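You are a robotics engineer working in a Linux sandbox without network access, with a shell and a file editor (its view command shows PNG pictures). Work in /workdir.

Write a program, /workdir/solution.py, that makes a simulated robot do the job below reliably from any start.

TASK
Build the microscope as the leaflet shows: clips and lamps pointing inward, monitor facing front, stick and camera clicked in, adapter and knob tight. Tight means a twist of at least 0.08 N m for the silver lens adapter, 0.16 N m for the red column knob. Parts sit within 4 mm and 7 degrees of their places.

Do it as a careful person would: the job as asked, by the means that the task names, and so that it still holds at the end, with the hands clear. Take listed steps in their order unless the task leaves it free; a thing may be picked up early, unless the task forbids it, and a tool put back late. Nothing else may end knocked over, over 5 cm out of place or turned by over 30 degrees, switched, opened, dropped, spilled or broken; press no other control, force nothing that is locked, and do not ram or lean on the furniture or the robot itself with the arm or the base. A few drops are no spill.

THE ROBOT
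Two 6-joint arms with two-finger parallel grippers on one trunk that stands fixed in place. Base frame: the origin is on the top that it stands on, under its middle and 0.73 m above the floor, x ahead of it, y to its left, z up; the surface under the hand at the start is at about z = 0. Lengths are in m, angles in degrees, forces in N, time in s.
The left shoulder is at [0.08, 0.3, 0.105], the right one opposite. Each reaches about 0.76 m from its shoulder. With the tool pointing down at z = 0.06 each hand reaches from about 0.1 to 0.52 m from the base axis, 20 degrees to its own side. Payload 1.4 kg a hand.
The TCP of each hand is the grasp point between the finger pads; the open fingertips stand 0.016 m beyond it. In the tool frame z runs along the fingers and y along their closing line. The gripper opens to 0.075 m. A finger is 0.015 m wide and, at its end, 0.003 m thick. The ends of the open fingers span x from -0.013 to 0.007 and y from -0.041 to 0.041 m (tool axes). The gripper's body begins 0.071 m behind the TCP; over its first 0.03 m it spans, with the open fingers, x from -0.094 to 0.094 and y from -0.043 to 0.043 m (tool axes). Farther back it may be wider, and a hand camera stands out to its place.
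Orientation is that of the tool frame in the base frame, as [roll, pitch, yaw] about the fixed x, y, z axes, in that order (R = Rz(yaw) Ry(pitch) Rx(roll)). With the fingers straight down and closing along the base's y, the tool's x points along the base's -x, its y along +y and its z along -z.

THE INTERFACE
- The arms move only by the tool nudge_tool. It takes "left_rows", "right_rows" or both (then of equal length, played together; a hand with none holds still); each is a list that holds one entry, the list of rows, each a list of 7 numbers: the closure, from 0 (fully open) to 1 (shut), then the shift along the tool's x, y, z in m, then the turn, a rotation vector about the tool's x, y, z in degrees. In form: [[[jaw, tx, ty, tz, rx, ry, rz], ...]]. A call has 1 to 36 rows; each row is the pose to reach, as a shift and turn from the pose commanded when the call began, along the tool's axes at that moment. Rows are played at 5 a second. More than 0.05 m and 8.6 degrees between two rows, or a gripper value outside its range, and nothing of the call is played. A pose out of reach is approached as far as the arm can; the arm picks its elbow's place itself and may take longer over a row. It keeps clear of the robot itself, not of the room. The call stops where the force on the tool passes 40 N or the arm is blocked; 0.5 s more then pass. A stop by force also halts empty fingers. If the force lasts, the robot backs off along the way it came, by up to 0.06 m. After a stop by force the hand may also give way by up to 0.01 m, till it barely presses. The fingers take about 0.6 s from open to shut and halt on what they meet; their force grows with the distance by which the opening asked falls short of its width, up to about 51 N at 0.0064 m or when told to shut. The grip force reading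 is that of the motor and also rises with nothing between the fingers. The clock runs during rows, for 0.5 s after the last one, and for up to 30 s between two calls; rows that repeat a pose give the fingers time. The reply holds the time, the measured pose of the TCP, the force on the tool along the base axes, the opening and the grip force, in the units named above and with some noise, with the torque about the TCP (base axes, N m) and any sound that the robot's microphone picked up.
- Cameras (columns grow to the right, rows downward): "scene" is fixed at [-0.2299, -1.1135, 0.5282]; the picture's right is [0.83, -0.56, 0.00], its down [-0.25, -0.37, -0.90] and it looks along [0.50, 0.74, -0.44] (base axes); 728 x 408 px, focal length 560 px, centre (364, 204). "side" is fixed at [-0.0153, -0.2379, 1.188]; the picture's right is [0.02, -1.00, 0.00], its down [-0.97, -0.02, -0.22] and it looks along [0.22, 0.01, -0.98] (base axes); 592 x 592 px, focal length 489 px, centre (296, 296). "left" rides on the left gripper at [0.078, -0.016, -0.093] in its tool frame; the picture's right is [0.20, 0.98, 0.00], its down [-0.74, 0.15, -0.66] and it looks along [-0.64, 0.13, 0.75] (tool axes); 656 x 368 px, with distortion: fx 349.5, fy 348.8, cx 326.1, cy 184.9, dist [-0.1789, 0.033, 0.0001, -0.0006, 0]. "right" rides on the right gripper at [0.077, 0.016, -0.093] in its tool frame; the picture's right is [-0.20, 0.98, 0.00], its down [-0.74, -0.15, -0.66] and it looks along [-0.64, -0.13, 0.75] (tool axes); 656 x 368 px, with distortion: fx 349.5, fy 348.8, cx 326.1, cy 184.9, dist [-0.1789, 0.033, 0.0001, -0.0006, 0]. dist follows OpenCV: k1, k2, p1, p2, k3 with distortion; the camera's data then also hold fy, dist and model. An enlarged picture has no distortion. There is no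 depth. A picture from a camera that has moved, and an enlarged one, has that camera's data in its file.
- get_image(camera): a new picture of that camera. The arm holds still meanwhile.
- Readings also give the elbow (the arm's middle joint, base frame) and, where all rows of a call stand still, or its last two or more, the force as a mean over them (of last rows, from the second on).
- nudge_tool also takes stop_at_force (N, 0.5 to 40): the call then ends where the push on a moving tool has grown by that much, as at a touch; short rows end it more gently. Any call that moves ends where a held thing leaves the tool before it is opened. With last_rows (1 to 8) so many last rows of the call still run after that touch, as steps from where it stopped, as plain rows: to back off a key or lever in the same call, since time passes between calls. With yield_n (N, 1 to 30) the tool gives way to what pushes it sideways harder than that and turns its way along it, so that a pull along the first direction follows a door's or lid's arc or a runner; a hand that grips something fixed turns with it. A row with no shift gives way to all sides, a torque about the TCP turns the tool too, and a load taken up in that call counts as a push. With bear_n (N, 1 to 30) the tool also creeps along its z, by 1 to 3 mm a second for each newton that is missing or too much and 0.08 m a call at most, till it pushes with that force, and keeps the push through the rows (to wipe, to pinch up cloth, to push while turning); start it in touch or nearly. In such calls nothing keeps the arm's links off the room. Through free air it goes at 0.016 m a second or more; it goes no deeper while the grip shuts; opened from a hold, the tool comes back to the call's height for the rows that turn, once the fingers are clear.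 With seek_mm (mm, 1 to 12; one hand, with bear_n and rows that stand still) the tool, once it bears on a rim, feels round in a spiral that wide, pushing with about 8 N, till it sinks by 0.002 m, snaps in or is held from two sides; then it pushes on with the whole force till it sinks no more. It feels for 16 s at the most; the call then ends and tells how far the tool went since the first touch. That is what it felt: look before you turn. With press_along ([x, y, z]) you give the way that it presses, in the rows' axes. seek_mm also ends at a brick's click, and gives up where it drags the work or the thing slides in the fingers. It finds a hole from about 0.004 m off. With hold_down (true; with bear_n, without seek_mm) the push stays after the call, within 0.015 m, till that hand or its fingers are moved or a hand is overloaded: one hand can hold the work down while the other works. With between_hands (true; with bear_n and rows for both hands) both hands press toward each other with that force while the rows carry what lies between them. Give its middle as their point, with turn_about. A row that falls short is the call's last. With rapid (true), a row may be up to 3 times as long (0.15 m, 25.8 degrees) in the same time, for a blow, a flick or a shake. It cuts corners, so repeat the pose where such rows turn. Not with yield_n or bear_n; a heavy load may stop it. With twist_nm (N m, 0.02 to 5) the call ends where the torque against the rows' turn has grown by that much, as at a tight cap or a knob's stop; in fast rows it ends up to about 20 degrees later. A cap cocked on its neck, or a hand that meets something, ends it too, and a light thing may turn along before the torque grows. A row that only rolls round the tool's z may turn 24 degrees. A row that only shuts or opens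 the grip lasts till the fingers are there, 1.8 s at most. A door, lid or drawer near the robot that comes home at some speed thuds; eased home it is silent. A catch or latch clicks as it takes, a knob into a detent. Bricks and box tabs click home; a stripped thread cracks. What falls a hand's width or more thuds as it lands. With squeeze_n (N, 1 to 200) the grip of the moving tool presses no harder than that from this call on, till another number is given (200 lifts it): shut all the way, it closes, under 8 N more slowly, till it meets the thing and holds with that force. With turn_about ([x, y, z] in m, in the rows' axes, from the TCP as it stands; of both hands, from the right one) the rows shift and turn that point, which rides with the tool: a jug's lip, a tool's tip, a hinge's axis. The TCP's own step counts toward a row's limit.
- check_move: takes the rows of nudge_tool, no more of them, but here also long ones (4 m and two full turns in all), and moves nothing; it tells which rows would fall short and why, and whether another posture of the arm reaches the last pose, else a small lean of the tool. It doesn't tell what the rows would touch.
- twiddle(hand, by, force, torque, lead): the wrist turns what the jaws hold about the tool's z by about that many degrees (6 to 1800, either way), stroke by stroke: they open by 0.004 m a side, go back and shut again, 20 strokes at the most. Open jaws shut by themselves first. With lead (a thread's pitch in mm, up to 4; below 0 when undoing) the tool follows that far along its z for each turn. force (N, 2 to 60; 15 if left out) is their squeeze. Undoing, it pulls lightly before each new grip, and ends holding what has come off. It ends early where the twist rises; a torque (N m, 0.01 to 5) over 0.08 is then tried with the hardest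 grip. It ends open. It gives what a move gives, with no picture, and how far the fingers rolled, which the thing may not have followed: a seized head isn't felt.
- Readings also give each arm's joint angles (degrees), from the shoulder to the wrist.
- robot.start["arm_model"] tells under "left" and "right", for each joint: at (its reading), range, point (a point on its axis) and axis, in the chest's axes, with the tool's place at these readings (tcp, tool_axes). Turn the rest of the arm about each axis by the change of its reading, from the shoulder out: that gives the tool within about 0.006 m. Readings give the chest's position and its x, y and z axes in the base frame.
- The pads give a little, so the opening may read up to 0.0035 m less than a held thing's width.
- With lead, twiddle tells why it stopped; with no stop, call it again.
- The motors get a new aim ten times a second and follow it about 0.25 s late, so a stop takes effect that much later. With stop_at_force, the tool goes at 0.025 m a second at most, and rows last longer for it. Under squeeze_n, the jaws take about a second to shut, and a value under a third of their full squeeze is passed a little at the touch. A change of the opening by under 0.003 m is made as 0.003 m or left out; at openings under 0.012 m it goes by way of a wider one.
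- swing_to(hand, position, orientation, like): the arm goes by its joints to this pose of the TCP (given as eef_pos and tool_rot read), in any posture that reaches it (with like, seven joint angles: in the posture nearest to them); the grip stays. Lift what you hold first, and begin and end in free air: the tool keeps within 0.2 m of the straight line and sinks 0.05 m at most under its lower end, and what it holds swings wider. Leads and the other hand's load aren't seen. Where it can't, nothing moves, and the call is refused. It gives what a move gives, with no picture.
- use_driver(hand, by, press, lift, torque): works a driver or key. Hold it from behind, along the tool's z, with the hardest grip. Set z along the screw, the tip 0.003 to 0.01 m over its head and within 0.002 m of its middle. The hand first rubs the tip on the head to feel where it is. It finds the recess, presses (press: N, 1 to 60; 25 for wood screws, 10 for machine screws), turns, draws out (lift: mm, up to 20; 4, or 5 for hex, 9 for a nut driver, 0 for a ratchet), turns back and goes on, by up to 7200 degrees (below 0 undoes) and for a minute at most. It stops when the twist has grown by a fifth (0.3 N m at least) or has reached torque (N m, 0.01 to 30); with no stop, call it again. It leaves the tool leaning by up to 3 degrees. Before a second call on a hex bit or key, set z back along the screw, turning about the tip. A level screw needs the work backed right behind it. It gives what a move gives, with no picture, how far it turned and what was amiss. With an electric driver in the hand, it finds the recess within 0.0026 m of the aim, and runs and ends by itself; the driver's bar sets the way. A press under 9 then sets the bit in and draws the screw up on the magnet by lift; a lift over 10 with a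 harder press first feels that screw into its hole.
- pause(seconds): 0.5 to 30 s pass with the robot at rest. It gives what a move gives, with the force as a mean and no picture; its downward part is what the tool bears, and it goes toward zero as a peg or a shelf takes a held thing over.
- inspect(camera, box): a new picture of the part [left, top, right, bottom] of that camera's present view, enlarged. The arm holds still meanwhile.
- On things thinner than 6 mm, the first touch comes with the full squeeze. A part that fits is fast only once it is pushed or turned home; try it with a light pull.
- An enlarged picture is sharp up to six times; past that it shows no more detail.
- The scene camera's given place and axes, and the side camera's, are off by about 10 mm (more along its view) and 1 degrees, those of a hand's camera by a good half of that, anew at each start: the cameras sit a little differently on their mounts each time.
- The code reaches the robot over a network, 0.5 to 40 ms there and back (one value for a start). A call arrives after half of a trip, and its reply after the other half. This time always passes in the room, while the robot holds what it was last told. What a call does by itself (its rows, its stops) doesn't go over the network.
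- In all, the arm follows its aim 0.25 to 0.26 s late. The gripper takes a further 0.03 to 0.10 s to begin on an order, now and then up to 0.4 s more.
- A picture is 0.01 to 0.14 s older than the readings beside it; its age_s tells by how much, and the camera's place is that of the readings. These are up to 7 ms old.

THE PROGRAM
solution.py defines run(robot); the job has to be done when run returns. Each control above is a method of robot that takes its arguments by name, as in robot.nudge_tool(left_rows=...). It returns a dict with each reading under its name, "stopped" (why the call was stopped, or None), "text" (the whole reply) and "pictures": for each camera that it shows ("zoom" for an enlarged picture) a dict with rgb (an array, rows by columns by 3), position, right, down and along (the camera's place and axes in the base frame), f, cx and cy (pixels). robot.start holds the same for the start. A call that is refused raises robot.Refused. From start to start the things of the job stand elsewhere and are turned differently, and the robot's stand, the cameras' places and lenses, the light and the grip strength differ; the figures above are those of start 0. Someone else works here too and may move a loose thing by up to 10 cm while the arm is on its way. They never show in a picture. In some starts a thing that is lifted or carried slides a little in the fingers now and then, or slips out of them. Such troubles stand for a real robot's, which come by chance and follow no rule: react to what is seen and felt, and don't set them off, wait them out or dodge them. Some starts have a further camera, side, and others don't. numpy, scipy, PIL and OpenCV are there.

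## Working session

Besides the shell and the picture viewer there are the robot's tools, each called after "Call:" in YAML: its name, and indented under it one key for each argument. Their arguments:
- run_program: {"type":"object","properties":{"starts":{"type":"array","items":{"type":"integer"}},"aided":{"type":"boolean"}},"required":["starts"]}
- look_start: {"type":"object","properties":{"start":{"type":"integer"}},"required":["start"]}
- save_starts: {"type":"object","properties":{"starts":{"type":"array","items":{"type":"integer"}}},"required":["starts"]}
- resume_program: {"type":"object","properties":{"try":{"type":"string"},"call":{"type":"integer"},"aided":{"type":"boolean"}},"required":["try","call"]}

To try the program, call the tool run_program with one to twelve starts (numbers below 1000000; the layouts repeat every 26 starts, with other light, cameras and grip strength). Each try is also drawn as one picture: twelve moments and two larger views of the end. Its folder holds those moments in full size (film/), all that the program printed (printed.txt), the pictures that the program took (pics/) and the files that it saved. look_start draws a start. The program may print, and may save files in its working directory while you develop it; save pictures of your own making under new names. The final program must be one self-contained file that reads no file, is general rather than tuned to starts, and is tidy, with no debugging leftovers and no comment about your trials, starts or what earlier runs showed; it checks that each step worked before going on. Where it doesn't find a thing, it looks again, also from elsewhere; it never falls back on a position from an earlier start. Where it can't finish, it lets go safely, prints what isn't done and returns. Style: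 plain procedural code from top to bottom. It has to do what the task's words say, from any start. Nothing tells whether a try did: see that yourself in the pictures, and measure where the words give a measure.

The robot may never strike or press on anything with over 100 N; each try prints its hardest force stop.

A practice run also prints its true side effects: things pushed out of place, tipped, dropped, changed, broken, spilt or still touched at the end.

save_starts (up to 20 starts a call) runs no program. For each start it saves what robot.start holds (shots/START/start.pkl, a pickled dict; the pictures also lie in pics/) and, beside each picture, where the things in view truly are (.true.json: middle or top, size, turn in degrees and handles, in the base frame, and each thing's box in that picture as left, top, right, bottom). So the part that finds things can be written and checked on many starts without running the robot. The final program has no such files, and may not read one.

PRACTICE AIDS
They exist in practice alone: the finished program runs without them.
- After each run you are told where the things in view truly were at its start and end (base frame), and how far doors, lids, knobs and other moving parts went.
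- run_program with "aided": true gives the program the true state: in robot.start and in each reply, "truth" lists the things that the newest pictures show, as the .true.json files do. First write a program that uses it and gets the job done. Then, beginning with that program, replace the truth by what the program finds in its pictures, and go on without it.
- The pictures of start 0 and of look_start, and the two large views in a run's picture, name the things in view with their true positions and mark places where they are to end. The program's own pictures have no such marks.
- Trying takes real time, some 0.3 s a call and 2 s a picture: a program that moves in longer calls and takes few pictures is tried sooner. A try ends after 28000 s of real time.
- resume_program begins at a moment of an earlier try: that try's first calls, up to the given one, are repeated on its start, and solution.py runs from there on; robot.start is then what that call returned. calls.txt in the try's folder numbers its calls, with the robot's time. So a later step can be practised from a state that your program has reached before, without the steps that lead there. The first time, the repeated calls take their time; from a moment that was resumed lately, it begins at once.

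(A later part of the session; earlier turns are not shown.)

```bash
cd /workdir; cat src/40_arm.py src/60_sight.py
```

```text
# ---------------------------------------------------------------------------------------------------
# The arms: kinematics, the gap between read and true joints, and the room that they take up
# ---------------------------------------------------------------------------------------------------

SHOULDERS = {"left": np.array([0.06, 0.3, 0.105]), "right": np.array([0.06, -0.3, 0.105])}
AXES = np.array([(0, 0, 1), (0, 1, 0), (0, 1, 0), (0, 1, 0), (-1, 0, 0), (0, 0, -1)], float)
LINKS = np.array([(0, 0, 0), (0.02, 0, 0), (0, 0, 0.264), (0.245, 0, 0.06), (0, 0, -0.074), (0, 0, 0)])
FINGERS_DOWN = pose(turn=(0, np.pi, 0))
FLANGE = pose((-0.044, 0, -0.1662)) @ FINGERS_DOWN
LOWEST = DEG * np.array([-146, -86, -63, -176, -87, -117])
HIGHEST = DEG * np.array([146, 116, 83, -3, 87, 117])
MASSES = np.array([0, 1.4, 1.0, 0.45, 0.4, 0.75])
MASS_CENTRES = np.array([(0, 0, 0), (0, 0, 0.13), (0.12, 0, 0.05), (0, 0, -0.05), (0, 0, -0.01), (0, 0, -0.08)])
GIVE = DEG * np.array([0, 0.12, 0.05, 0.4, 0.5, 0.3])             # usual bend of each joint per N m
DEAD_BAND = DEG * np.array([0.17, 0.4, 0.38, 0.4, 0.3, 0.35])     # how far a lightly loaded joint trails its aim
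STIFFNESS = np.array([80, 80, 80, 10, 10, 10.0])                   # N m per radian
HOME = DEG * np.array([0, 25, -15, -10, 0, 0])                    # where the readings of the TCP are best
PARKED = {"left": DEG * np.array([70, -22, 8, -48, 0, 0]), "right": DEG * np.array([-70, -22, 8, -48, 0, 0])}
FULL_OPENING = 75.0


def frames(arm, joints):
    """The frames of the six links and of the tool."""
    T, out = arm.foot, []
    for i in range(6):
        T = T @ pose(LINKS[i], np.multiply.outer(joints[..., i], AXES[i]))
        out.append(T)
    return np.stack(out + [T @ FLANGE], -3)


def tool_pose(arm, joints):
    return frames(arm, joints)[..., 6, :, :]


def joints_for(arm, T):
    """The joints that give tool pose(s) T; NaN where they are out of reach."""
    x, y, z, tcp = np.moveaxis((inv(arm.foot) @ T)[..., :3, :], -1, 0)
    wrist = tcp - 0.1662 * z - 0.044 * x
    waist = np.arctan2(wrist[..., 1], wrist[..., 0])
    c, s = np.cos(waist), np.sin(waist)
    swing = -np.arcsin(np.clip(z[..., 1] * c - z[..., 0] * s, -1, 1))
    pitch = np.arctan2(-z[..., 0] * c - z[..., 1] * s, -z[..., 2])
    ahead = np.stack([np.cos(pitch) * c, np.cos(pitch) * s, -np.sin(pitch)], -1)
    roll = np.arctan2((y * ahead).sum(-1), -(x * ahead).sum(-1))
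    out = np.hypot(wrist[..., 0], wrist[..., 1]) - 0.02 + 0.074 * np.sin(pitch)
    up = wrist[..., 2] + 0.074 * np.cos(pitch)
    upper, fore, span = 0.264, np.hypot(0.245, 0.06), np.hypot(out, up)
    with np.errstate(invalid="ignore"):
        shoulder = np.arctan2(out, up) - np.arccos((upper ** 2 + span ** 2 - fore ** 2) / (2 * upper * span))
        elbow = np.arccos((span ** 2 - upper ** 2 - fore ** 2) / (2 * upper * fore)) - np.arctan2(0.245, 0.06)
    return np.stack([waist, shoulder, elbow, pitch - shoulder - elbow, swing, roll], -1)


def gravity_torques(arm, joints):
    F = frames(arm, joints)[..., :6, :, :]
    centres = (F[..., :3, :3] @ MASS_CENTRES[..., None])[..., 0] + F[..., :3, 3]
    moments = np.flip(np.cumsum(np.flip(centres * MASSES[:, None], -2), -2), -2)
    levers = moments - np.cumsum(MASSES[::-1])[::-1, None] * F[..., :3, 3]
    return (np.cross(levers, -9.81 * UP) * (F[..., :3, :3] @ AXES[..., None])[..., 0]).sum(-1)


def jacobian(arm, joints, point):
    """For each joint, how fast a point on the tool moves and turns with it."""
    F = frames(arm, joints)[..., :6, :, :]
    axes = (F[..., :3, :3] @ AXES[..., None])[..., 0]
    return np.concatenate([np.cross(axes, point - F[..., :3, 3]), axes], -1)


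def lean_for(arm, joints, point, force):
    """How far the aim has to lie beyond the joints to push with a force at a point."""
    return (jacobian(arm, joints, point)[..., :3] @ np.asarray(force)[..., None])[..., 0] / STIFFNESS


def present_lean(arm, reply):
    """How far the aim lies beyond the joints, going by the force and torque that the motors tell."""
    wrench = np.r_[reply[arm.hand + "_contact_force"], reply[arm.hand + "_wrist_torque"]]
    return -jacobian(arm, arm.joints, tool_pose(arm, arm.joints)[:3, 3]) @ wrench / STIFFNESS


def true_joints(arm, read):
    return read + arm.offsets + arm.give * gravity_torques(arm, read)


def read_joints(arm, true):
    return true - arm.offsets - arm.give * gravity_torques(arm, true - arm.offsets)


def joint_room(arm, joints):
    """Angle left to the nearest joint limit; negative out of reach."""
    read = joints - arm.offsets
    return np.nan_to_num(np.minimum(read - LOWEST, HIGHEST - read), nan=-1).min(-1)


def swing_is_safe(joints):
    """Whether the wrist is well ahead of the waist's axis, where a tool pose names one posture only."""
    upper, fore, hand = np.moveaxis(np.cumsum(joints[..., 1:4], -1), -1, 0)
    return 0.02 + 0.264 * np.sin(upper) + 0.245 * np.cos(fore) + 0.06 * np.sin(fore) - 0.074 * np.sin(hand) > 0.07


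@lru_cache(8)
def finger_shape(opening):
    """Both fingers and the rail as the hand's camera sees them, in the tool frame."""
    sections = [(15.6, 5.65, -7.3, 0, 2.87), (-11.5, 5.9, -29.6, 0.77, 7.55), (-47.5, 6, -62.2, 3.05, 22.4),
                (-70, 6, -96, 3.05, 24)]
    solids = [block(-94, 7, -43, 43, -90, -68, edges="")]
    for side in (1, -1):
        rims = [MM * np.array([(x, side * (opening / 2 + y), z) for x, y in
                               ((front, inner), (front, outer), (back, outer), (back, inner))])
                for z, front, back, inner, outer in sections]
        for a, b, edges in zip(rims, rims[1:], ([(1, 5), (3, 7), (0, 1), (0, 3)], [(1, 5), (3, 7)], [])):
            c = np.vstack([a, b])
            solids.append(solid(c, [(c[i], c[j]) for i, j in edges]))
    return shape(*solids, step=1 * MM)


@lru_cache(64)
def arm_balls(hand, opening):
    """Balls (link, x, y, z, radius) that wrap an arm, all but the last 5 mm of its fingers."""
    balls = [(1, 0, 0, z, 44) for z in (130, 175, 220, 264)] + [(2, x, 0, 60, 40) for x in range(35, 246, 35)]
    balls += [(3, 0, 0, 0, 46), (3, 62, 0, -20, 38), (3, 66, 0, -74, 50), (4, 0, 0, 8, 40)]
    balls += [(6, -44, 0, z, 36) for z in (-100, -120, -140, -160)] + [(6, -82, 0, -100, 24)]
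    balls += [(6, x, y, -80, 16) for x in (-86, -65, -44, -23, -3) for y in (-32, -11, 11, 32)]
    side = 1 if hand == "right" else -1
    balls += [(6, -15 + 96 * t, side * 17 * t, -120 + 20 * t, 12) for t in np.linspace(0.15, 0.85, 6)]
    balls += [(6, 81, side * 17, -101, 20)]
    for z, back, inner, outer in ((9.5, -12, 0, 4), (2, -19, 0.3, 5.2), (-6, -25, 0.6, 6.6), (-15, -33, 1, 9),
                                  (-25, -42, 1.6, 13), (-36, -53, 2.3, 18), (-48, -72, 3, 22.5), (-61, -96, 3, 24)):
        r = (outer - inner) / 2
        for x in np.linspace(6 - r, back + r, 2 + int((6 - back) / (8 + r))):
            balls += [(6, x, way * (opening / 2 + inner + r), z, r) for way in (1, -1)]
    return np.array(balls) * [1, MM, MM, MM, MM]


def placed_balls(arm, joints, opening, load=None):
    """Centres and radii of the balls round an arm, and round its load, at each row of joints."""
    balls = arm_balls(arm.hand, opening)
    if load:
        S = shape_of(load.name)
        skin = apply(load.pose, np.vstack([S.corners[::2], S.points[::8], S.inside[::3]]))
        balls = np.vstack([balls, np.c_[np.full(len(skin), 6), skin, np.zeros(len(skin))]])
    F = frames(arm, joints)
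    centres = [apply(F[..., link, :, :], balls[balls[:, 0] == link, 1:4]) for link in range(7)]
    return np.concatenate(centres, -2), balls[:, 4]


def other_arm(arm):
    return arm.job.arms["left" if arm.hand == "right" else "right"]


def own_clearance(arm, joints, opening):
    """How far the hand is from the distance that the robot keeps to its feet and to its upper arm."""
    guards = MM * np.array([(86, 20 if arm.hand == "right" else -20, -105, 82), (-60, 30, -80, 89), (-60, -30, -80, 89)] + [
        (x, side * (opening / 2 + y), z, keep) for side in (1, -1)
        for x, y, z, keep in ((3, 2, 7, 71), (-29, 11, -23, 93), (-6, 27, -49, 90))])
    F = frames(arm.stated, read_joints(arm, joints))
    centres, keep = apply(F[..., 6, :, :], guards[:, :3]), guards[:, 3]
    rods = [(apply(inv(F[..., 1, :, :]), centres), 0, (0, 0, 0.264), keep - 0.022)]
    for shoulder in SHOULDERS.values():
        rods += [(centres - shoulder, (0, 0, -0.085), 0, keep),
                 (centres[..., :1, :] - shoulder, (0, -0.064, -0.1), (0, 0.064, -0.1), 0.084)]
    return np.min([(np.linalg.norm(p - np.clip(p, low, high), axis=-1) - least).min(-1) for p, low, high, least in rods], 0)


def clearance(arm, joints, opening, places, load=None, enough=0.02, beside=None):
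    """Free distance round the arm at each row of joints, up to enough. The other arm is at beside, or else parked."""
    if joints.size > 2400:
        return np.concatenate([clearance(arm, half, opening, places, load, enough, beside) for half in np.array_split(joints, 2)])
    centres, radii = placed_balls(arm, joints.reshape(-1, 6), opening, load)
    free = np.full(len(centres), enough)
    low, high = (centres - radii[:, None]).min(1) - enough, (centres + radii[:, None]).max(1) + enough

    def keep_off(box, distance):
        rows = np.flatnonzero(((high > box[0]) & (low < box[1])).all(1))
        inside = (np.abs(centres[rows] - box.mean(0)) < np.ptp(box, axis=0) / 2 + radii[:, None] + enough).all(2)
        row, ball = np.nonzero(inside)
        if len(row):
            np.minimum.at(free, rows[row], distance(centres[rows[row], ball]) - radii[ball])

    for name, T in places.items():
        S = shape_of(name)
        for solids in [S.solids] if S.visible else [[s] for s in S.solids]:
            corners = apply(T, np.vstack([s.corners for s in solids]))
            keep_off(np.array([corners.min(0), corners.max(0)]), lambda p: distances(apply(inv(T), p), solids))
    other = other_arm(arm)
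    theirs, sizes = placed_balls(other, PARKED[other.hand] if beside is None else beside, other.opening)
    keep_off(np.array([theirs.min(0) - 0.05, theirs.max(0) + 0.05]), lambda p: (cdist(p, theirs) - sizes).min(1))
    return np.minimum(free.reshape(joints.shape[:-1]), own_clearance(arm, joints, opening))


# ---------------------------------------------------------------------------------------------------
# Fitting shapes to pictures. Here poses and points are in the camera's frame.
# ---------------------------------------------------------------------------------------------------

def project(pic, points):
    return points[..., :2] / np.maximum(points[..., 2:], 1e-3) * pic.f + pic.centre


def ray_span(planes, eye, rays, grow):
    """Where each ray enters and leaves a convex solid."""
    slope = rays @ planes[:, :3].T
    t = (grow - planes[:, 3] - planes[:, :3] @ eye) / np.where(np.abs(slope) < 1e-12, 1e-12, slope)
    return np.where(slope <= -1e-12, t, 0).max(1), np.where(slope > -1e-12, t, 1).min(1)


def hidden(points, things):
    """Which points lie behind any of the things, each a shape, its pose and a margin."""
    out = np.zeros(len(points), bool)
    for S, T, grow in things:
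        eye, rays = inv(T)[:3, 3], points @ T[:3, :3]
        for s in S.solids:
            enter, leave = ray_span(s.planes, eye, rays, grow)
            hit = leave > enter
            for hole in s.holes if hit.any() else ():
                first, last = ray_span(hole.planes, eye, rays, 0.2 * MM)
                hit &= (first > enter) | (last < leave)
            out |= hit
    return out


def behind(points, balls):
    """Which points lie behind any of the balls (x, y, z, radius)."""
    shares = np.clip(points @ balls[:, :3].T / (points ** 2).sum(1, keepdims=True), 0, 1)
    return (np.linalg.norm(shares[..., None] * points[:, None] - balls[:, :3], axis=-1) < balls[:, 3]).any(1)


def outline(S, eye):
    """A shape's edge points and their directions, with the flanks of its drums as seen from the eye."""
    points, ways = [S.points], [S.ways]
    for frame, ((r0, z0), (r1, z1)) in S.flanks:
        x, y, z = apply(inv(frame), [eye])[0]
        ratio = (r0 + (r1 - r0) * (z - z0) / (z1 - z0)) / np.hypot(x, y)
        for angle in np.arctan2(y, x) + np.arccos(ratio) * np.array([1, -1]) if abs(ratio) < 1 else ():
            a, b = apply(frame, [(r * np.cos(angle), r * np.sin(angle), h) for r, h in ((r0, z0), (r1, z1))])
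            n = max(3, int(abs(z1 - z0) / S.step))
            points.append(np.linspace(a, b, n + 2)[1:-1])
            ways.append(np.tile((b - a) / np.linalg.norm(b - a), (n, 1)))
    return np.vstack(points), np.vstack(ways)


def in_frame(pic, points, border=4):
    pixels = project(pic, points)
    return (points[..., 2] > 0.01) & (pixels > border).all(-1) & (pixels < pic.size - 1 - border).all(-1)


def visible_edges(pic, S, T, others):
    """The edge points that should show, in the shape's frame, and their normals in the picture."""
    points, ways = outline(S, inv(T)[:3, 3])
    C, D = apply(T, points), ways @ T[:3, :3].T
    along = D[:, :2] - C[:, :2] * D[:, 2:] / np.maximum(C[:, 2:], 1e-3)
    length = np.linalg.norm(along, axis=1)
    keep = np.flatnonzero(in_frame(pic, C) & (length > 0.15))
    keep = keep[~hidden(C[keep], [(S, T, -0.15 * MM), *others]) & ~behind(C[keep], pic.other_arm)]
    return points[keep], np.c_[-along[keep, 1], along[keep, 0]] / length[keep, None]


def nearest_edges(pic, pixels, normals, reach):
    """For each point the distance along its normal to the likeliest edge, and that edge's strength."""
    steps = np.arange(-reach - 2, reach + 3)
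    line = pixels[:, None] + steps[:, None] * normals[:, None]
    grids = [(line + k * normals[:, None, ::-1] * [1, -1]).astype(np.float32) for k in range(-2, 3)]
    colour = np.mean([cv2.remap(pic.soft, g, None, cv2.INTER_LINEAR, borderMode=cv2.BORDER_REPLICATE) for g in grids], 0)
    slope = np.sqrt(((colour[:, 2:] - colour[:, :-2]) ** 2).mean(2))
    a, b, c = slope[:, :-2], slope[:, 1:-1], slope[:, 2:]
    offsets = steps[2:-2] + np.clip(0.5 * (a - c) / np.minimum(a - 2 * b + c, -1e-6), -0.5, 0.5)
    contrast = b / (2 + 0.05 * colour[:, 2:-2].mean(2))
    strength = np.where((b >= a) & (b > c) & (contrast > 0.6), contrast ** 2 / (contrast ** 2 + 4), 0)
    best = np.arange(len(pixels)), (strength * np.exp(-2 * (offsets / reach) ** 2)).argmax(1)
    return offsets[best], strength[best]


def edge_slopes(pic, T, points, normals):
    """How far each edge moves in the picture for a small change of the pose."""
    C = apply(T, points)
    g = np.c_[normals, -(normals * C[:, :2]).sum(1) / C[:, 2]] * pic.f / C[:, 2:] @ T[:3, :3]
    return np.c_[g, np.cross(points, g)]


def refine(pic, S, T, guess, cover, others, reaches=(8, 5, 3, 2)):
    """Pulls a pose onto the nearest edges. Gives the pose, the share of edges met and the information gained."""
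    prior = inv(cover)
    for reach in reaches:
        points, normals = visible_edges(pic, S, T, others)
        if len(points) < 12:
            return T, 0.0, np.zeros((6, 6))
        pixels = project(pic, apply(T, points))
        offsets, strength = nearest_edges(pic, pixels, normals, reach)
        for scale in reach * np.array([0.5, 0.25, 0.25]):
            error = offsets + ((pixels - project(pic, apply(T, points))) * normals).sum(1)
            weight = strength / (1 + (error / scale) ** 2) ** 2 / reach ** 2
            J = edge_slopes(pic, T, points, normals)
            info = J.T @ (J * weight[:, None])
            T = T @ from_vector(np.linalg.solve(info + prior, J.T @ (weight * error) - prior @ to_vector(inv(guess) @ T)))
    return T, float(np.mean(strength * np.exp(-0.5 * error ** 2))), info


@lru_cache(12)
def edge_maps(pic, width):
    """For each of 12 directions, how strong an edge (0 to 255) lies within that many pixels."""
    if width:
        box = np.ones((width + 1, width + 1))
        return np.array([cv2.blur(cv2.dilate(m, box), box.shape) for m in edge_maps(pic, 0)])
    gx, gy = (cv2.Sobel(pic.soft, -1, dx, 1 - dx, scale=0.25) for dx in (1, 0))
    xx, xy, yy = (cv2.blur(m.mean(2), (3, 3)) for m in (gx * gx, gx * gy, gy * gy))
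    power = (xx + yy) / (2 + 0.05 * pic.soft.mean(2)) ** 2
    ways = [(float(np.cos(a)), float(np.sin(a))) for a in np.arange(12) * np.pi / 12]
    shares = np.array([(xx * c * c + 2 * xy * c * s + yy * s * s) / (xx + yy + 1e-6) for c, s in ways])
    return np.clip(255 * shares ** 6 * power / (power + 4), 0, 255).astype(np.uint8)


@lru_cache(32)
def colour_map(pic, colour):
    """How well each pixel suits a colour, judged against the table's. Anything but table earns half marks."""
    ratio = np.log((pic.soft + 4) / (pic.table + 4)).astype(np.float32)
    light, red, blue = ratio.mean(2), ratio[..., 0] - ratio[..., 1], ratio[..., 2] - ratio[..., 1]
    table = np.hypot(red, blue) < 0.07
    light -= np.median(light[table]) if table.mean() > 0.05 else 0
    thing = np.maximum((red + blue - 0.14 + 0.13 * np.maximum(-0.55 - light, 0)) / 0.035, (np.abs(red - blue) - 0.3) / 0.06)
    grey = [thing, (0.5 - red) / 0.1, (0.45 - np.abs(blue - red)) / 0.1]
    tests = {"any": [thing], "grey": grey, "dark": [thing, (-0.3 - light) / 0.15], "pale": grey + [(light + 0.45) / 0.15],
             "blue": [(blue - red - 0.45) / 0.12], "red": [(red - 0.75) / 0.12, (blue + 0.15) / 0.1],
             "wood": [(red - 0.35) / 0.07, (-0.1 - blue) / 0.07]}[colour]
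    return 0.5 + 0.25 * (np.tanh(thing / 2) + np.tanh(np.min(tests, 0) / 2))


def sample(pic, image, points, *layer):
    x, y = np.moveaxis(np.clip(project(pic, points) + 0.5, 0, pic.size - 1).astype(int), -1, 0)
    return image[(*layer, y, x)]


def colour_match(pic, S, poses):
    """The share of a shape's inside that is seen in its colour, at each pose."""
    total = sum(sample(pic, colour_map(pic, c), apply(poses, S.inside[S.colours == c])).sum(-1) for c in set(S.colours))
    return total / max(1, len(S.inside))


def fit(pic, S, guess, cover, others, rng):
    """Searches the poses that the covariance allows, narrowing down on the best, and refines those."""
    points, normals = visible_edges(pic, S, guess, others)
    if len(points) < 12:
        return guess, 0.0, np.zeros((6, 6))
    some = rng.permutation(len(points))[:160]
    points, normals = points[some], normals[some]
    ways = np.round(np.arctan2(normals[:, 1], normals[:, 0]) * 12 / np.pi).astype(int) % 12
    root, best = np.linalg.cholesky(cover), np.zeros((1, 6))
    for width, scale, count, keep in ((8, 1.2, 2500, 60), (4, 0.3, 1500, 30), (2, 0.1, 1000, 200)):
        tried = best[rng.integers(len(best), size=count)] + scale * rng.normal(size=(count, 6))
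        tried[0] = 0
        poses = guess @ from_vector(tried @ root.T)
        merit = sample(pic, edge_maps(pic, width), apply(poses, points), ways).mean(1) / 255
        merit = merit + 0.25 * colour_match(pic, S, poses) - 0.002 * (tried ** 2).sum(1)
        best = tried[np.argsort(-merit)[:keep]]
    results = []
    while len(best) and len(results) < 3:
        results.append(refine(pic, S, guess @ from_vector(root @ best[0]), guess, cover, others))
        best = best[np.linalg.norm(best - best[0], axis=1) > 1]
    return max(results, key=lambda r: r[1] + 0.25 * colour_match(pic, S, r[0]))
```

```bash
cd /workdir; cat src/70_look.py
```

```text
# ---------------------------------------------------------------------------------------------------
# Looking: pictures, calibration and the search for the parts
# ---------------------------------------------------------------------------------------------------

def picture_pose(picture):
    axes = np.array([picture["right"], picture["down"], picture["along"]]).T
    return pose(picture["position"], Rotation.from_matrix(axes).as_rotvec())


def camera_pose(arm, joints):
    return tool_pose(arm, joints) @ arm.mount


def view_from(arm, joints):
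    """What is known of a hand camera's picture before it is taken."""
    camera, lens = camera_pose(arm, joints), arm.lens
    balls = {either: placed_balls(either, joints if either is arm else either.joints, either.opening)
             for either in (arm, other_arm(arm))}
    own, theirs = (np.c_[apply(inv(camera), centres), radii] for centres, radii in balls.values())
    theirs = theirs[(np.abs(theirs[:, :2]) - theirs[:, 2:3] < 2 * theirs[:, 3:]).all(1)]
    return Record(arm=arm, pose=camera, f=lens["f"], centre=np.array([lens["cx"], lens["cy"]]), table=arm.table,
                  size=np.array(lens["rgb"].shape[1::-1]), fingers=finger_shape(round(arm.opening, 1)),
                  other_arm=theirs, robot=np.vstack([own, theirs]))


def photograph(arm, points):
    """An enlarged picture from the hand's camera that takes in the points."""
    pic, (k1, k2) = view_from(arm, arm.joints), arm.lens["dist"][:2]
    C = apply(inv(pic.pose), points)
    xy = np.clip(C[:, :2] / np.maximum(C[:, 2:], 0.02), -1.2, 1.2)
    r2 = (xy ** 2).sum(1, keepdims=True)
    pixels = xy * (1 + k1 * r2 + k2 * r2 ** 2) * pic.f + pic.centre
    low, high = np.clip(pixels.min(0) - 10, 0, pic.size), np.clip(pixels.max(0) + 10, 0, pic.size)
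    half = np.maximum((high - low) / 2, pic.size / 10)
    middle = np.clip((low + high) / 2, half, pic.size - half)
    box = np.r_[middle - half, middle + half].round().astype(int).tolist()
    zoom = arm.job.robot.inspect(camera=arm.hand, box=box)["pictures"]["zoom"]
    pic.soft = cv2.GaussianBlur(np.asarray(zoom["rgb"], np.float32), (0, 0), 0.7)
    pic.f, pic.centre, pic.size = zoom["f"], np.array([zoom["cx"], zoom["cy"]]) - 0.5, np.array(pic.soft.shape[1::-1])
    pic.read = joints_for(arm.stated, picture_pose(zoom) @ inv(arm.stated.mount))
    pic.pose = camera_pose(arm, true_joints(arm, pic.read))
    return pic


@lru_cache(32)
def open_view(pic):
    """Where the picture shows something other than the robot."""
    mask = np.ones(pic.size[::-1], np.uint8)
    for centre, radius in zip(pic.robot[:, :3], pic.robot[:, 3] + 2 * MM):
        if centre[2] > 2.5 * radius and np.abs(centre[:2]).max() < 1.5 * centre[2]:
            cv2.circle(mask, project(pic, centre).astype(int).tolist(), int(radius * pic.f / centre[2]), 0, -1)
    return mask


def news_in(pic):
    """How far each pixel shows something other than the known things in their own colours."""
    solids = [(apply(inv(pic.pose) @ T, s.corners), s.colour)
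              for name, T in pic.arm.job.places.items() for s in shape_of(name).solids if s.colour]
    known = np.zeros(pic.size[::-1], np.float32)
    for corners, colour in sorted(solids, key=lambda s: pic.pose[2, :3] @ s[0].mean(0)):
        if corners[:, 2].min() > 0.02:
            mask = cv2.fillConvexPoly(np.zeros(known.shape, np.uint8), cv2.convexHull(project(pic, corners).astype(np.int32)), 1)
            known = np.where(mask, colour_map(pic, colour), known) if mask.any() else known
    return np.clip(2 - 2 * known, 0, 1)


def occluders(pic, name, T):
    """The fingers and the known things that may hide a thing at T, the latter set low to spare edges that rest on them."""
    job = pic.arm.job
    places = job.places | {part: T @ place for part, place in job.contents.get(name, {}).items()}
    if pic.arm.load:
        places[pic.arm.load.name] = pic.pose @ inv(pic.arm.mount) @ pic.arm.load.pose
    target = project(pic, apply(inv(pic.pose) @ T, shape_of(name).corners))
    things = [(pic.fingers, inv(pic.arm.mount), 0.7 * MM)]
    for other, place in places.items():
        S, seen = shape_of(other), inv(pic.pose) @ place
        pixels = project(pic, apply(seen, S.corners))
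        if other != name and S.visible and (pixels.min(0) < target.max(0)).all() and (pixels.max(0) > target.min(0)).all():
            things.append((S, inv(pic.pose) @ raised(place, -2 * MM), 0.5 * MM))
    return things


def measure(pic, name, guess, cover):
    """The pose of a thing near a guess, the share of its edges met, and the information gained."""
    T, score, info = fit(pic, shape_of(name), inv(pic.pose) @ guess, cover, occluders(pic, name, guess), pic.arm.job.rng)
    return pic.pose @ T, score, info


def shows_tongue(pic, name, T):
    points, _ = visible_edges(pic, shape_of(name), inv(pic.pose) @ T, occluders(pic, name, T))
    return (points[:, 0] > 8 * MM).sum() > 16


def find_tongue(pic, name, hub):
    """A clip's pose, turned about its hub to where the edges tell most about that turn; None if the picture does not tell."""
    poses, scores, infos = map(np.array, zip(*[measure(pic, name, T, spread(0.7, (0.3, 0.3, 6))) for T in hub @ YAWS]))
    merit = scores * infos[:, 5, 5]
    best = poses[merit.argmax()]
    stands_out = merit.max() > 2.5 * merit[np.abs(yaw_of(inv(best) @ poses)) > 20].max()
    return best if stands_out and shows_tongue(pic, name, hub) and shows_tongue(pic, name, best) else None


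def viewpoints(arm, target, near, far):
    """Safe joints from which the camera sees a point from above, clear of the fingers and of the arm."""
    low, high = (0, 0.1, 0, near, 10 * DEG, -0.3), (2 * np.pi, 58 * DEG, 2 * np.pi, far, 16 * DEG, 0.3)
    around, slant, roll, distance, up, aside = arm.job.rng.uniform(low, high, (12000, 6)).T
    camera = (pose(target, np.outer(around, UP)) @ pose(turn=np.outer(slant, (0, 1, 0)))
              @ pose(np.outer(distance, UP), np.outer(roll, UP)) @ FINGERS_DOWN @ pose(turn=np.c_[-up, aside, 0 * up]))
    joints = joints_for(arm, camera @ inv(arm.mount))
    joints = joints[joint_room(arm, joints) > 5 * DEG]
    joints = joints[swing_is_safe(joints)][:700]
    if len(joints):
        joints = joints[room_at(arm, joints) > 0.019]
        centres, radii = placed_balls(arm, joints, arm.opening)
        sight = np.linspace(camera_pose(arm, joints)[:, :3, 3], target, 12, axis=1)[:, 2:]
        gaps = np.linalg.norm(centres[:, None, :15] - sight[:, :, None], axis=-1) - radii[:15]
        joints = joints[gaps.min((1, 2)) > 0.03]
    return joints


def clear_view(arm, names):
    """Joints from which the camera sees much of all these things, and the share of the worst seen one's edges."""
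    places = arm.job.places

    def share(joints, name):
        view = view_from(arm, joints)
        points, _ = visible_edges(view, shape_of(name), inv(view.pose) @ places[name], occluders(view, name, places[name]))
        return len(points) / len(outline(shape_of(name), (inv(places[name]) @ view.pose)[:3, 3])[0])

    options = viewpoints(arm, apply(places[names[0]], shape_of(names[0]).corners).mean(0), 0.15, 0.32)[:30]
    return max(((joints, min(share(joints, name) for name in names)) for joints in options),
               key=lambda option: option[1], default=(None, 0))


def park(arm):
    if np.abs(arm.joints - PARKED[arm.hand]).max() > 5 * DEG:
        travel(arm, PARKED[arm.hand])


def make_room(arm):
    park(other_arm(arm))


def views_of(job, target, half, count):
    """Wide pictures of a square of the table, from different sides."""
    by_reach = sorted(job.arms.values(), key=lambda a: abs(np.linalg.norm(target - SHOULDERS[a.hand]) - 0.33))
    for arm, far in zip(by_reach * 2, (0.48, 0.48, 0.7, 0.7)):
        make_room(arm)
        options = viewpoints(arm, target, 0.3, far)
        if len(options) > 5:
            break
    else:
        return []
    set_jaw(arm, 0)
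    ways = camera_pose(arm, options)[:, :3, 3] - target
    ways /= np.linalg.norm(ways, axis=1, keepdims=True)
    merit, pics = ways[:, 2].copy(), []
    for _ in range(count):
        best = np.argmax(merit - 0.05 * np.abs(options - arm.joints).max(1))
        travel(arm, options[best])
        pics.append(photograph(arm, target + half * np.array([(1, 1, 0), (1, -1, 0), (-1, 1, 0), (-1, -1, 0)])))
        pics[-1].news = news_in(pics[-1])
        merit -= np.maximum(0, 0.6 - np.linalg.norm(ways - ways[best], axis=1))
    return pics


def find_mount(arm):
    """Finds how the camera really sits, from its own view of the fingers, and the table's colour in it."""
    for target in ((0.35, 0.1, 0), (0.3, 0.0, 0), (0.4, 0.2, 0)):
        target = np.array(target) * (1, np.sign(SHOULDERS[arm.hand][1]), 1)
        options = viewpoints(arm, target, 0.35, 0.55)
        travel(arm, options[np.abs(options - arm.joints).max(1).argmin()])
        set_jaw(arm, 60)
        pic = photograph(arm, apply(camera_pose(arm, arm.joints), [(-0.8, -0.55, 1), (0.8, 0.5, 1)]))
        T, score, _ = fit(pic, pic.fingers, inv(arm.stated.mount), spread(6, 0.4), [], arm.job.rng)
        colours = np.log(pic.soft[::4, ::4].reshape(-1, 3) + 4)
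        colours = colours[colours.mean(1) > np.percentile(colours.mean(1), 35)]
        green = colours @ (-0.5, 1, -0.5)
        arm.table = np.exp(np.median(colours[green > np.percentile(green, 60)], 0)) - 4
        if score > 0.55:
            arm.mount = arm.seen_mount = inv(T)
            return
    raise Trouble(f"the {arm.hand} camera does not see its fingers")


def calibrate(job):
    """Fits the joints' offsets and give, the cameras' mounts, the arms' feet and the base's place to all views of it."""
    sizes = np.r_[DEG * np.array([0.6, 0.9, 0.9, 3, 3, 3, 0, 0.06, 0.07, 0.2, 0.3, 0.2]), [0.7 * MM] * 3, [0.25 * DEG] * 3,
                  [10 * MM] * 3, 0.3 * DEG, 0.6 * DEG, 0]
    start = job.places["base"]

    def misfit(x):
        job.places["base"], out = start @ at(20 * x[0], 20 * x[1], 0, 2 * x[2]), [0.01 * x[:3], x[3:]]
        for arm, v in zip(job.arms.values(), x[3:].reshape(2, -1) * sizes):
            arm.offsets, arm.give, arm.mount = v[:6], GIVE + v[6:12], from_vector(v[12:18]) @ arm.seen_mount
            arm.foot = arm.stated.foot @ from_vector(v[18:])
            gap = tool_pose(arm, true_joints(arm, HOME)) - tool_pose(arm.stated, HOME)
            out.append(gap[:3, 3] / (2 * MM, 2 * MM, 4 * MM))
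            if arm.sightings:
                read, seen, weight = map(np.array, zip(*arm.sightings))
                error = to_vector(inv(camera_pose(arm, true_joints(arm, read)) @ seen) @ job.places["base"])
                out.append((weight @ error[..., None]).ravel())
        return np.concatenate(out)

    job.calibration = least_squares(misfit, np.r_[0, 0, 0, job.calibration[3:]], loss="soft_l1", f_scale=2, max_nfev=12).x
    misfit(job.calibration)
    for arm in job.arms.values():
        arm.joints, job.places[arm.hand + " foot"] = true_joints(arm, arm.read), arm.foot


def note_sighting(pic, T, info):
    seen = inv(pic.pose) @ T
    cover = 4 * inv(info + inv(spread(30, 10))) + spread(0.3, 0.12, inv(seen) @ inv(pic.arm.mount)) + spread(0.3, 0.05)
    pic.arm.sightings.append((pic.read, seen, np.linalg.cholesky(inv(cover)).T))
    calibrate(pic.arm.job)


CELL, RIM = 3 * MM, 50                                            # a map's cell, and the cells of its border


def map_axes(middle, half):
    return [m + CELL * np.arange(-int(h / CELL) - RIM, int(h / CELL) + RIM) for m, h in zip(middle, half)]


@lru_cache(64)
def colour_layer(pics, middle, half, colour, level):
    """A map of how well a level plane over the table suits a colour in all pictures."""
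    xs, ys = map_axes(middle, half)
    grid = np.stack(np.broadcast_arrays(xs[:, None], ys, 0.012 * level + 0.003), -1)
    total, weight = 0, np.float32(0.2)
    for pic in pics:
        pixels = project(pic, apply(inv(pic.pose), grid)).astype(np.float32)
        seen = cv2.remap(open_view(pic), pixels, None, cv2.INTER_NEAREST)
        total += seen * cv2.remap(colour_map(pic, colour) * pic.news, pixels, None, cv2.INTER_LINEAR)
        weight += seen
    return total / weight


def likely_poses(pics, name, middle, half, yaws, rest=np.eye(4)):
    """The best places on the table for a thing, by its colours in all pictures and by other colours around it."""
    xs, ys = map_axes(middle, half)
    S = shape_of(name)
    corners, inside = apply(rest, S.corners), apply(rest, S.inside)
    angles = np.arange(24) * np.pi / 12
    ways = np.c_[np.cos(angles), np.sin(angles), 0 * angles]
    body = inside.mean(0) * (1, 1, 0)
    halo = body + ways * (((corners - body) @ ways.T).max(0) + 4 * MM)[:, None]
    probes = [(inside, S.colours, 1 / len(inside)), (halo, ["any"] * len(halo), -1 / len(halo))]
    for part, place in pics[0].arm.job.contents.get(name, {}).items():
        probes.append((apply(place, shape_of(part).inside), shape_of(part).colours, 0.15 / len(shape_of(part).inside)))
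    merit = np.zeros((len(yaws), len(xs) - 2 * RIM, len(ys) - 2 * RIM), np.float32)
    for plane, yaw in zip(merit, yaws):
        for points, colours, weight in probes:
            for (x, y, z), colour in zip(apply(at(yaw=yaw), points), colours):
                i, j = np.clip([RIM + round(x / CELL), RIM + round(y / CELL)], 0, 2 * RIM)
                layer = colour_layer(tuple(pics), tuple(middle), half, colour, int(max(z, 0) / 0.012))
                plane += weight * layer[i:i + plane.shape[0], j:j + plane.shape[1]]
    found = []
    while len(found) < 40 and merit.max() > 0.15:
        k, i, j = np.unravel_index(merit.argmax(), merit.shape)
        found.append((pose((xs[i + RIM], ys[j + RIM], 0), yaws[k] * DEG * UP) @ rest, float(merit[k, i, j])))
        alike = np.abs((np.array(yaws) - yaws[k] + 180) % 360 - 180) < 100
        merit[alike, max(0, i - 6):i + 7, max(0, j - 6):j + 7] = -1
    return found


def find_base(job):
    """Looks along the table until the base is seen, then calibrates each arm on it from many postures."""
    for x, y in ((0.3, -0.22), (0.3, 0.05), (0.3, 0.25), (0.3, -0.4), (0.3, -0.1)) * 2:
        for pic in views_of(job, np.array([x, y, 0]), 0.22, 1):
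            guesses = likely_poses([pic], "base", (x, y), (0.12, 0.2), range(-20, 21, 5))[:2]
            fits = [measure(pic, "base", T, spread((8, 8, 12), (2.5, 2.5, 4))) for T, _ in guesses]
            T, score, info = max(fits, key=lambda f: f[1], default=(None, 0, None))
            if score > 0.45:
                job.places["base"] = pose(T[:3, 3] * (1, 1, 0), to_vector(T)[5] * UP)
                note_sighting(pic, T, info)
        if "base" in job.places:
            break
    else:
        raise Trouble("the base was not found")
    del job.places["anything"]
    for arm in (pic.arm, *[other for other in job.arms.values() if other is not pic.arm]):
        make_room(arm)
        set_jaw(arm, 0)
        base = job.places["surroundings"] = job.places["loose parts"] = job.places["base"]
        options = viewpoints(arm, apply(base, [(0.01, 0, 0.04)])[0], 0.24, 0.44)
        apart = np.minimum(np.linalg.norm(options - arm.joints, axis=1), 1)
        for count in range(min(14, len(options))):
            best = np.argmax(apart - 0.25 * np.abs(options - arm.joints).max(1))
            distance = np.linalg.norm(options - options[best], axis=1)
            apart = distance if count == 0 else np.minimum(apart, distance)
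            travel(arm, options[best])
            base, doubt = job.places["base"], max(0.25, 0.7 ** len(arm.sightings))
            pic = photograph(arm, apply(base, 1.1 * SHAPES["base"].corners))
            T, score, info = measure(pic, "base", base, spread(14 * doubt, 3 * doubt, inv(base) @ pic.pose))
            if score > 0.45:
                note_sighting(pic, T, info)
        if len(arm.sightings) < 6:
            raise Trouble(f"the {arm.hand} arm could not be calibrated")
    job.places["surroundings"] = job.places["loose parts"] = job.places["base"]


def centre_of(name, T):
    return apply(T, shape_of(name).inside).mean(0)


def floor_under(name, T):
    return apply(T, shape_of(name).corners)[:, 2].min()


def is_flat(name, T):
    """Whether a thing lies on the table with one of its axes upright."""
    return np.abs(T[2, :3]).max() > 0.97 and floor_under(name, T) < 4 * MM


def has_fallen(job, name):
    T = job.places[name]
    return not (holder_round(job, name) or (T[2, 2] > 0.999 and is_flat(name, T)))


def can_rest(job, name, T):
    """Whether a thing at T keeps out of all that is known, and lies flat on the table or else touches something."""
    inside = apply(T, shape_of(name).inside)
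    gap = min(distances(apply(inv(place), inside), shape_of(other).solids).min() for other, place in job.places.items()
              if other not in ("table", "loose parts", "surroundings"))
    return gap > -3 * MM and (is_flat(name, T) or gap < 12 * MM)


def tumbles(name):
    """The poses, apart from their yaw, in which a part may lie or lean on the table or on something low."""
    for axis, angle, floor in product(np.eye(3)[:2], range(0, 360, 30), (0, 0.02, 0.035)):
        turn = pose(turn=angle * DEG * axis)
        if (angle % 180 or axis[0]) and (turn[2, 2] > -0.1 or not PARTS[kind_of(name)].reversible):
            yield pose(np.r_[-centre_of(name, turn)[:2], floor - floor_under(name, turn)]) @ turn


def showing(pics, name, T):
    """The three pictures that show a thing best."""
    shown = []
    for pic in pics:
        points = apply(inv(pic.pose) @ T, shape_of(name).corners)
        share = np.mean(in_frame(pic, points) * sample(pic, open_view(pic), points))
        shown.append(share ** 4 * pic.f / abs(points[:, 2].mean()) if share > 0.6 else 0)
    return [pics[i] for i in np.argsort(shown)[:-4:-1] if shown[i]]


def confirm(pics, name, guess, lean):
    """Fits a thing, which may lean by some degrees, in the pictures that show it best.

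    Gives its mean pose and the mean share of edges met."""
    def fits_round(T, slack, turn):
        axes = inv(T) @ pose(centre_of(name, T))
        cover = spread(slack * np.array([6, 6, 1.5 + 0.5 * lean]), (0.5 + slack * lean, 0.5 + slack * lean, turn), axes)
        return [measure(pic, name, T, cover) for pic in showing(pics, name, guess)]

    T, score, _ = max(fits_round(guess, 1, 12), key=lambda f: f[1], default=(guess, 0, None))
    if score < 0.3:
        return T, score / 2
    for slack in (0.4, 0.2) if lean else (0.4,):
        fits = fits_round(T, slack, 2)
        scores = np.array([f[1] for f in fits]) + 1e-3
        T = T @ from_vector(np.average([to_vector(inv(T) @ f[0]) for f in fits], 0, scores ** 4))
    return T, scores.mean()


def candidates(job, pics, name, middle, half, fallen):
    """Poses at which a loose thing may be, each with the share of its edges met and the merit of its colours."""
    turn = PARTS[kind_of(name)].turn
    yaws = yaw_of(YAWS) if fallen else yaw_of(job.places["base"]) + np.arange(-turn / 2, turn / 2 + (not turn), 7.5)
    guesses = [guess for rest in (tumbles(name) if fallen else [np.eye(4)])
               for guess in likely_poses(pics, name, middle, half, yaws, rest)]
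    guesses = (guess for guess in sorted(guesses, key=lambda g: -g[1]) if can_rest(job, name, guess[0]))
    guesses = list(islice(guesses, 40 if fallen else 10))
    return [(*confirm(pics, name, T, 12 * fallen), merit) for T, merit in guesses if merit > guesses[0][1] - 0.25]


def spot(job, pics, name, middle, half, wanted, looks=0, fallen=False):
    """Looks for a loose thing in pictures of a part of the table, and notes its place. Tells whether it was found.

    Until a place has met the wanted share of edges in two pictures, it takes some closer looks at the likeliest ones."""
    looked = []
    while True:
        fits = candidates(job, pics, name, middle, half, fallen)
        T, score, _ = max(fits, key=lambda f: f[1] + 0.5 * f[2], default=(None, 0, 0))
        if score > wanted and len(showing(pics, name, T)) > 1:
            break
        centres = [centre_of(name, T) for T, _, _ in sorted(fits, key=lambda f: -0.5 * f[1] - f[2])]
        centres = [centre for centre in centres if all(np.linalg.norm(centre - other) > 0.04 for other in looked)]
        if not centres or len(looked) == looks:
            return False
        looked.append(centres[0])
        pics += views_of(job, centres[0], 0.09, 2)
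    if kind_of(name) == "clip":
        turned = (find_tongue(pic, name, T) for pic in showing(pics, name, T))
        T = next((place for place in turned if place is not None), T)
    job.places |= {name: T} | {part: T @ place for part, place in job.contents.get(name, {}).items()}
    return True


def survey(job):
    """Finds all loose things on the table round the base, the plain ones before the doubtful ones."""
    base, pics = job.places["base"], []
    for shift, wanted in ((0, 0.44), (0.04, 0.37), (-0.04, 0.3)):
        for y, x in ((0.34, -0.07), (0.34, 0.16), (0.15, 0.16), (0.15, -0.07), (-0.22, -0.07), (-0.22, 0.16),
                     (-0.44, 0.16), (-0.44, -0.07)):
            pics += views_of(job, apply(base, [(x + shift, y + shift, 0)])[0], 0.135, 2)
        for looks, name in product((0, 3), LOOSE):
            if name not in job.places:
                spot(job, pics, name, base[:2, 3] + (0.04, -0.06), (0.28, 0.5), wanted + 0.04 * (not looks), looks)
        if all(name in job.places for name in LOOSE):
            del job.places["loose parts"]
            return
    raise Trouble("not found: " + ", ".join(name for name in LOOSE if name not in job.places))


def holder_round(job, name):
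    """The wooden holder that a part stands in, if any."""
    return next((holder for holder, parts in job.contents.items() if name in parts), None)


def steps_left(job):
    return [step for step in LEAFLET if step not in job.done]


def spot_at_seat(job, name, last, wanted):
    """Looks whether a part that was last near its seat has dropped onto it, and notes its place if so."""
    step = steps_left(job)[0]
    seat = job.places[step.parent] @ step.seat
    if kind_of(name) != step.kind or np.linalg.norm((last - seat)[:2, 3]) > 0.09:
        return False
    seat = min(seat @ symmetries(name), key=lambda T: np.linalg.norm(T - last))
    pics = views_of(job, centre_of(name, raised(seat, step.depth / 2)), 0.12, 3)
    fits = [confirm(pics, name, raised(seat, height), 4) for height in np.linspace(0, step.depth, 2 + int(step.depth / 0.008))]
    T, score = max(fits, key=lambda f: f[1])
    if score > wanted:
        job.places[name] = T
    return score > wanted


def find_again(job, name):
    """Looks for a thing round its last place, and then farther afield, standing or fallen over."""
    name = holder_round(job, name) or name
    lost = {thing: job.places.pop(thing) for thing in (name, *job.contents.get(name, ()))}
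    last, pics, wanted = centre_of(name, lost[name]) * (1, 1, 0), [], 0.46 - 0.02 * job.failures
    job.places["loose parts"] = job.places["base"]
    try:
        if spot_at_seat(job, name, lost[name], wanted):
            return
        for half, shifts in ((0.13, [(0, 0)]), (0.25, product((-0.1, 0.1), repeat=2))):
            for shift in shifts:
                pics += views_of(job, last + (*shift, 0), 0.15, 3)
            for looks, fallen in ((1, False), (2, name not in job.contents)):
                if pics and spot(job, pics, name, last[:2], (half, half), wanted, looks, fallen):
                    return
        raise Trouble(f"the {name} was not found again")
    finally:
        job.places = lost | job.places
        del job.places["loose parts"]


def follow_base(job):
    """Looks whether the base has been pushed, and if so notes the new places of all that is built on it."""
    last = job.places["base"]
    seen, score = confirm(views_of(job, last[:3, 3], 0.16, 3), "base", last, 0)
    seen = pose(seen[:3, 3] * (1, 1, 0), yaw_of(seen) * DEG * UP)
    if score > 0.4 and np.linalg.norm(to_vector(inv(last) @ seen) * [1, 1, 1, 0.1, 0.1, 0.1]) > 3.5 * MM:
        job.places |= {name: seen @ inv(last) @ job.places[name] for name in ("base", *job.done.values())}


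def begin(robot):
    job = Record(robot=robot, rng=np.random.default_rng(0), arms={}, calibration=np.zeros(51), done={}, missing=[],
                 contents={holder: dict(parts) for holder, parts in CONTENTS.items()}, snaps=0, failures=0,
                 places={name: np.eye(4) for name in ("table", "mast", "anything")})
    for hand in SHOULDERS:
        lens = robot.start["pictures"][hand]
        mount = inv(read_pose(robot.start, hand)) @ picture_pose(lens)
        stated = Record(foot=pose(SHOULDERS[hand]), mount=mount)
        job.arms[hand] = Record(job=job, hand=hand, lens=lens, stated=stated, foot=stated.foot, seen_mount=mount,
                                mount=mount, offsets=np.zeros(6), give=GIVE, sightings=[], table=np.full(3, 128.0),
                                jaw=FULL_OPENING, load=None)
    take_readings(job, robot.start)
    for arm in job.arms.values():
        arm.aim, job.places[arm.hand + " foot"] = arm.read, arm.foot
    return job
```

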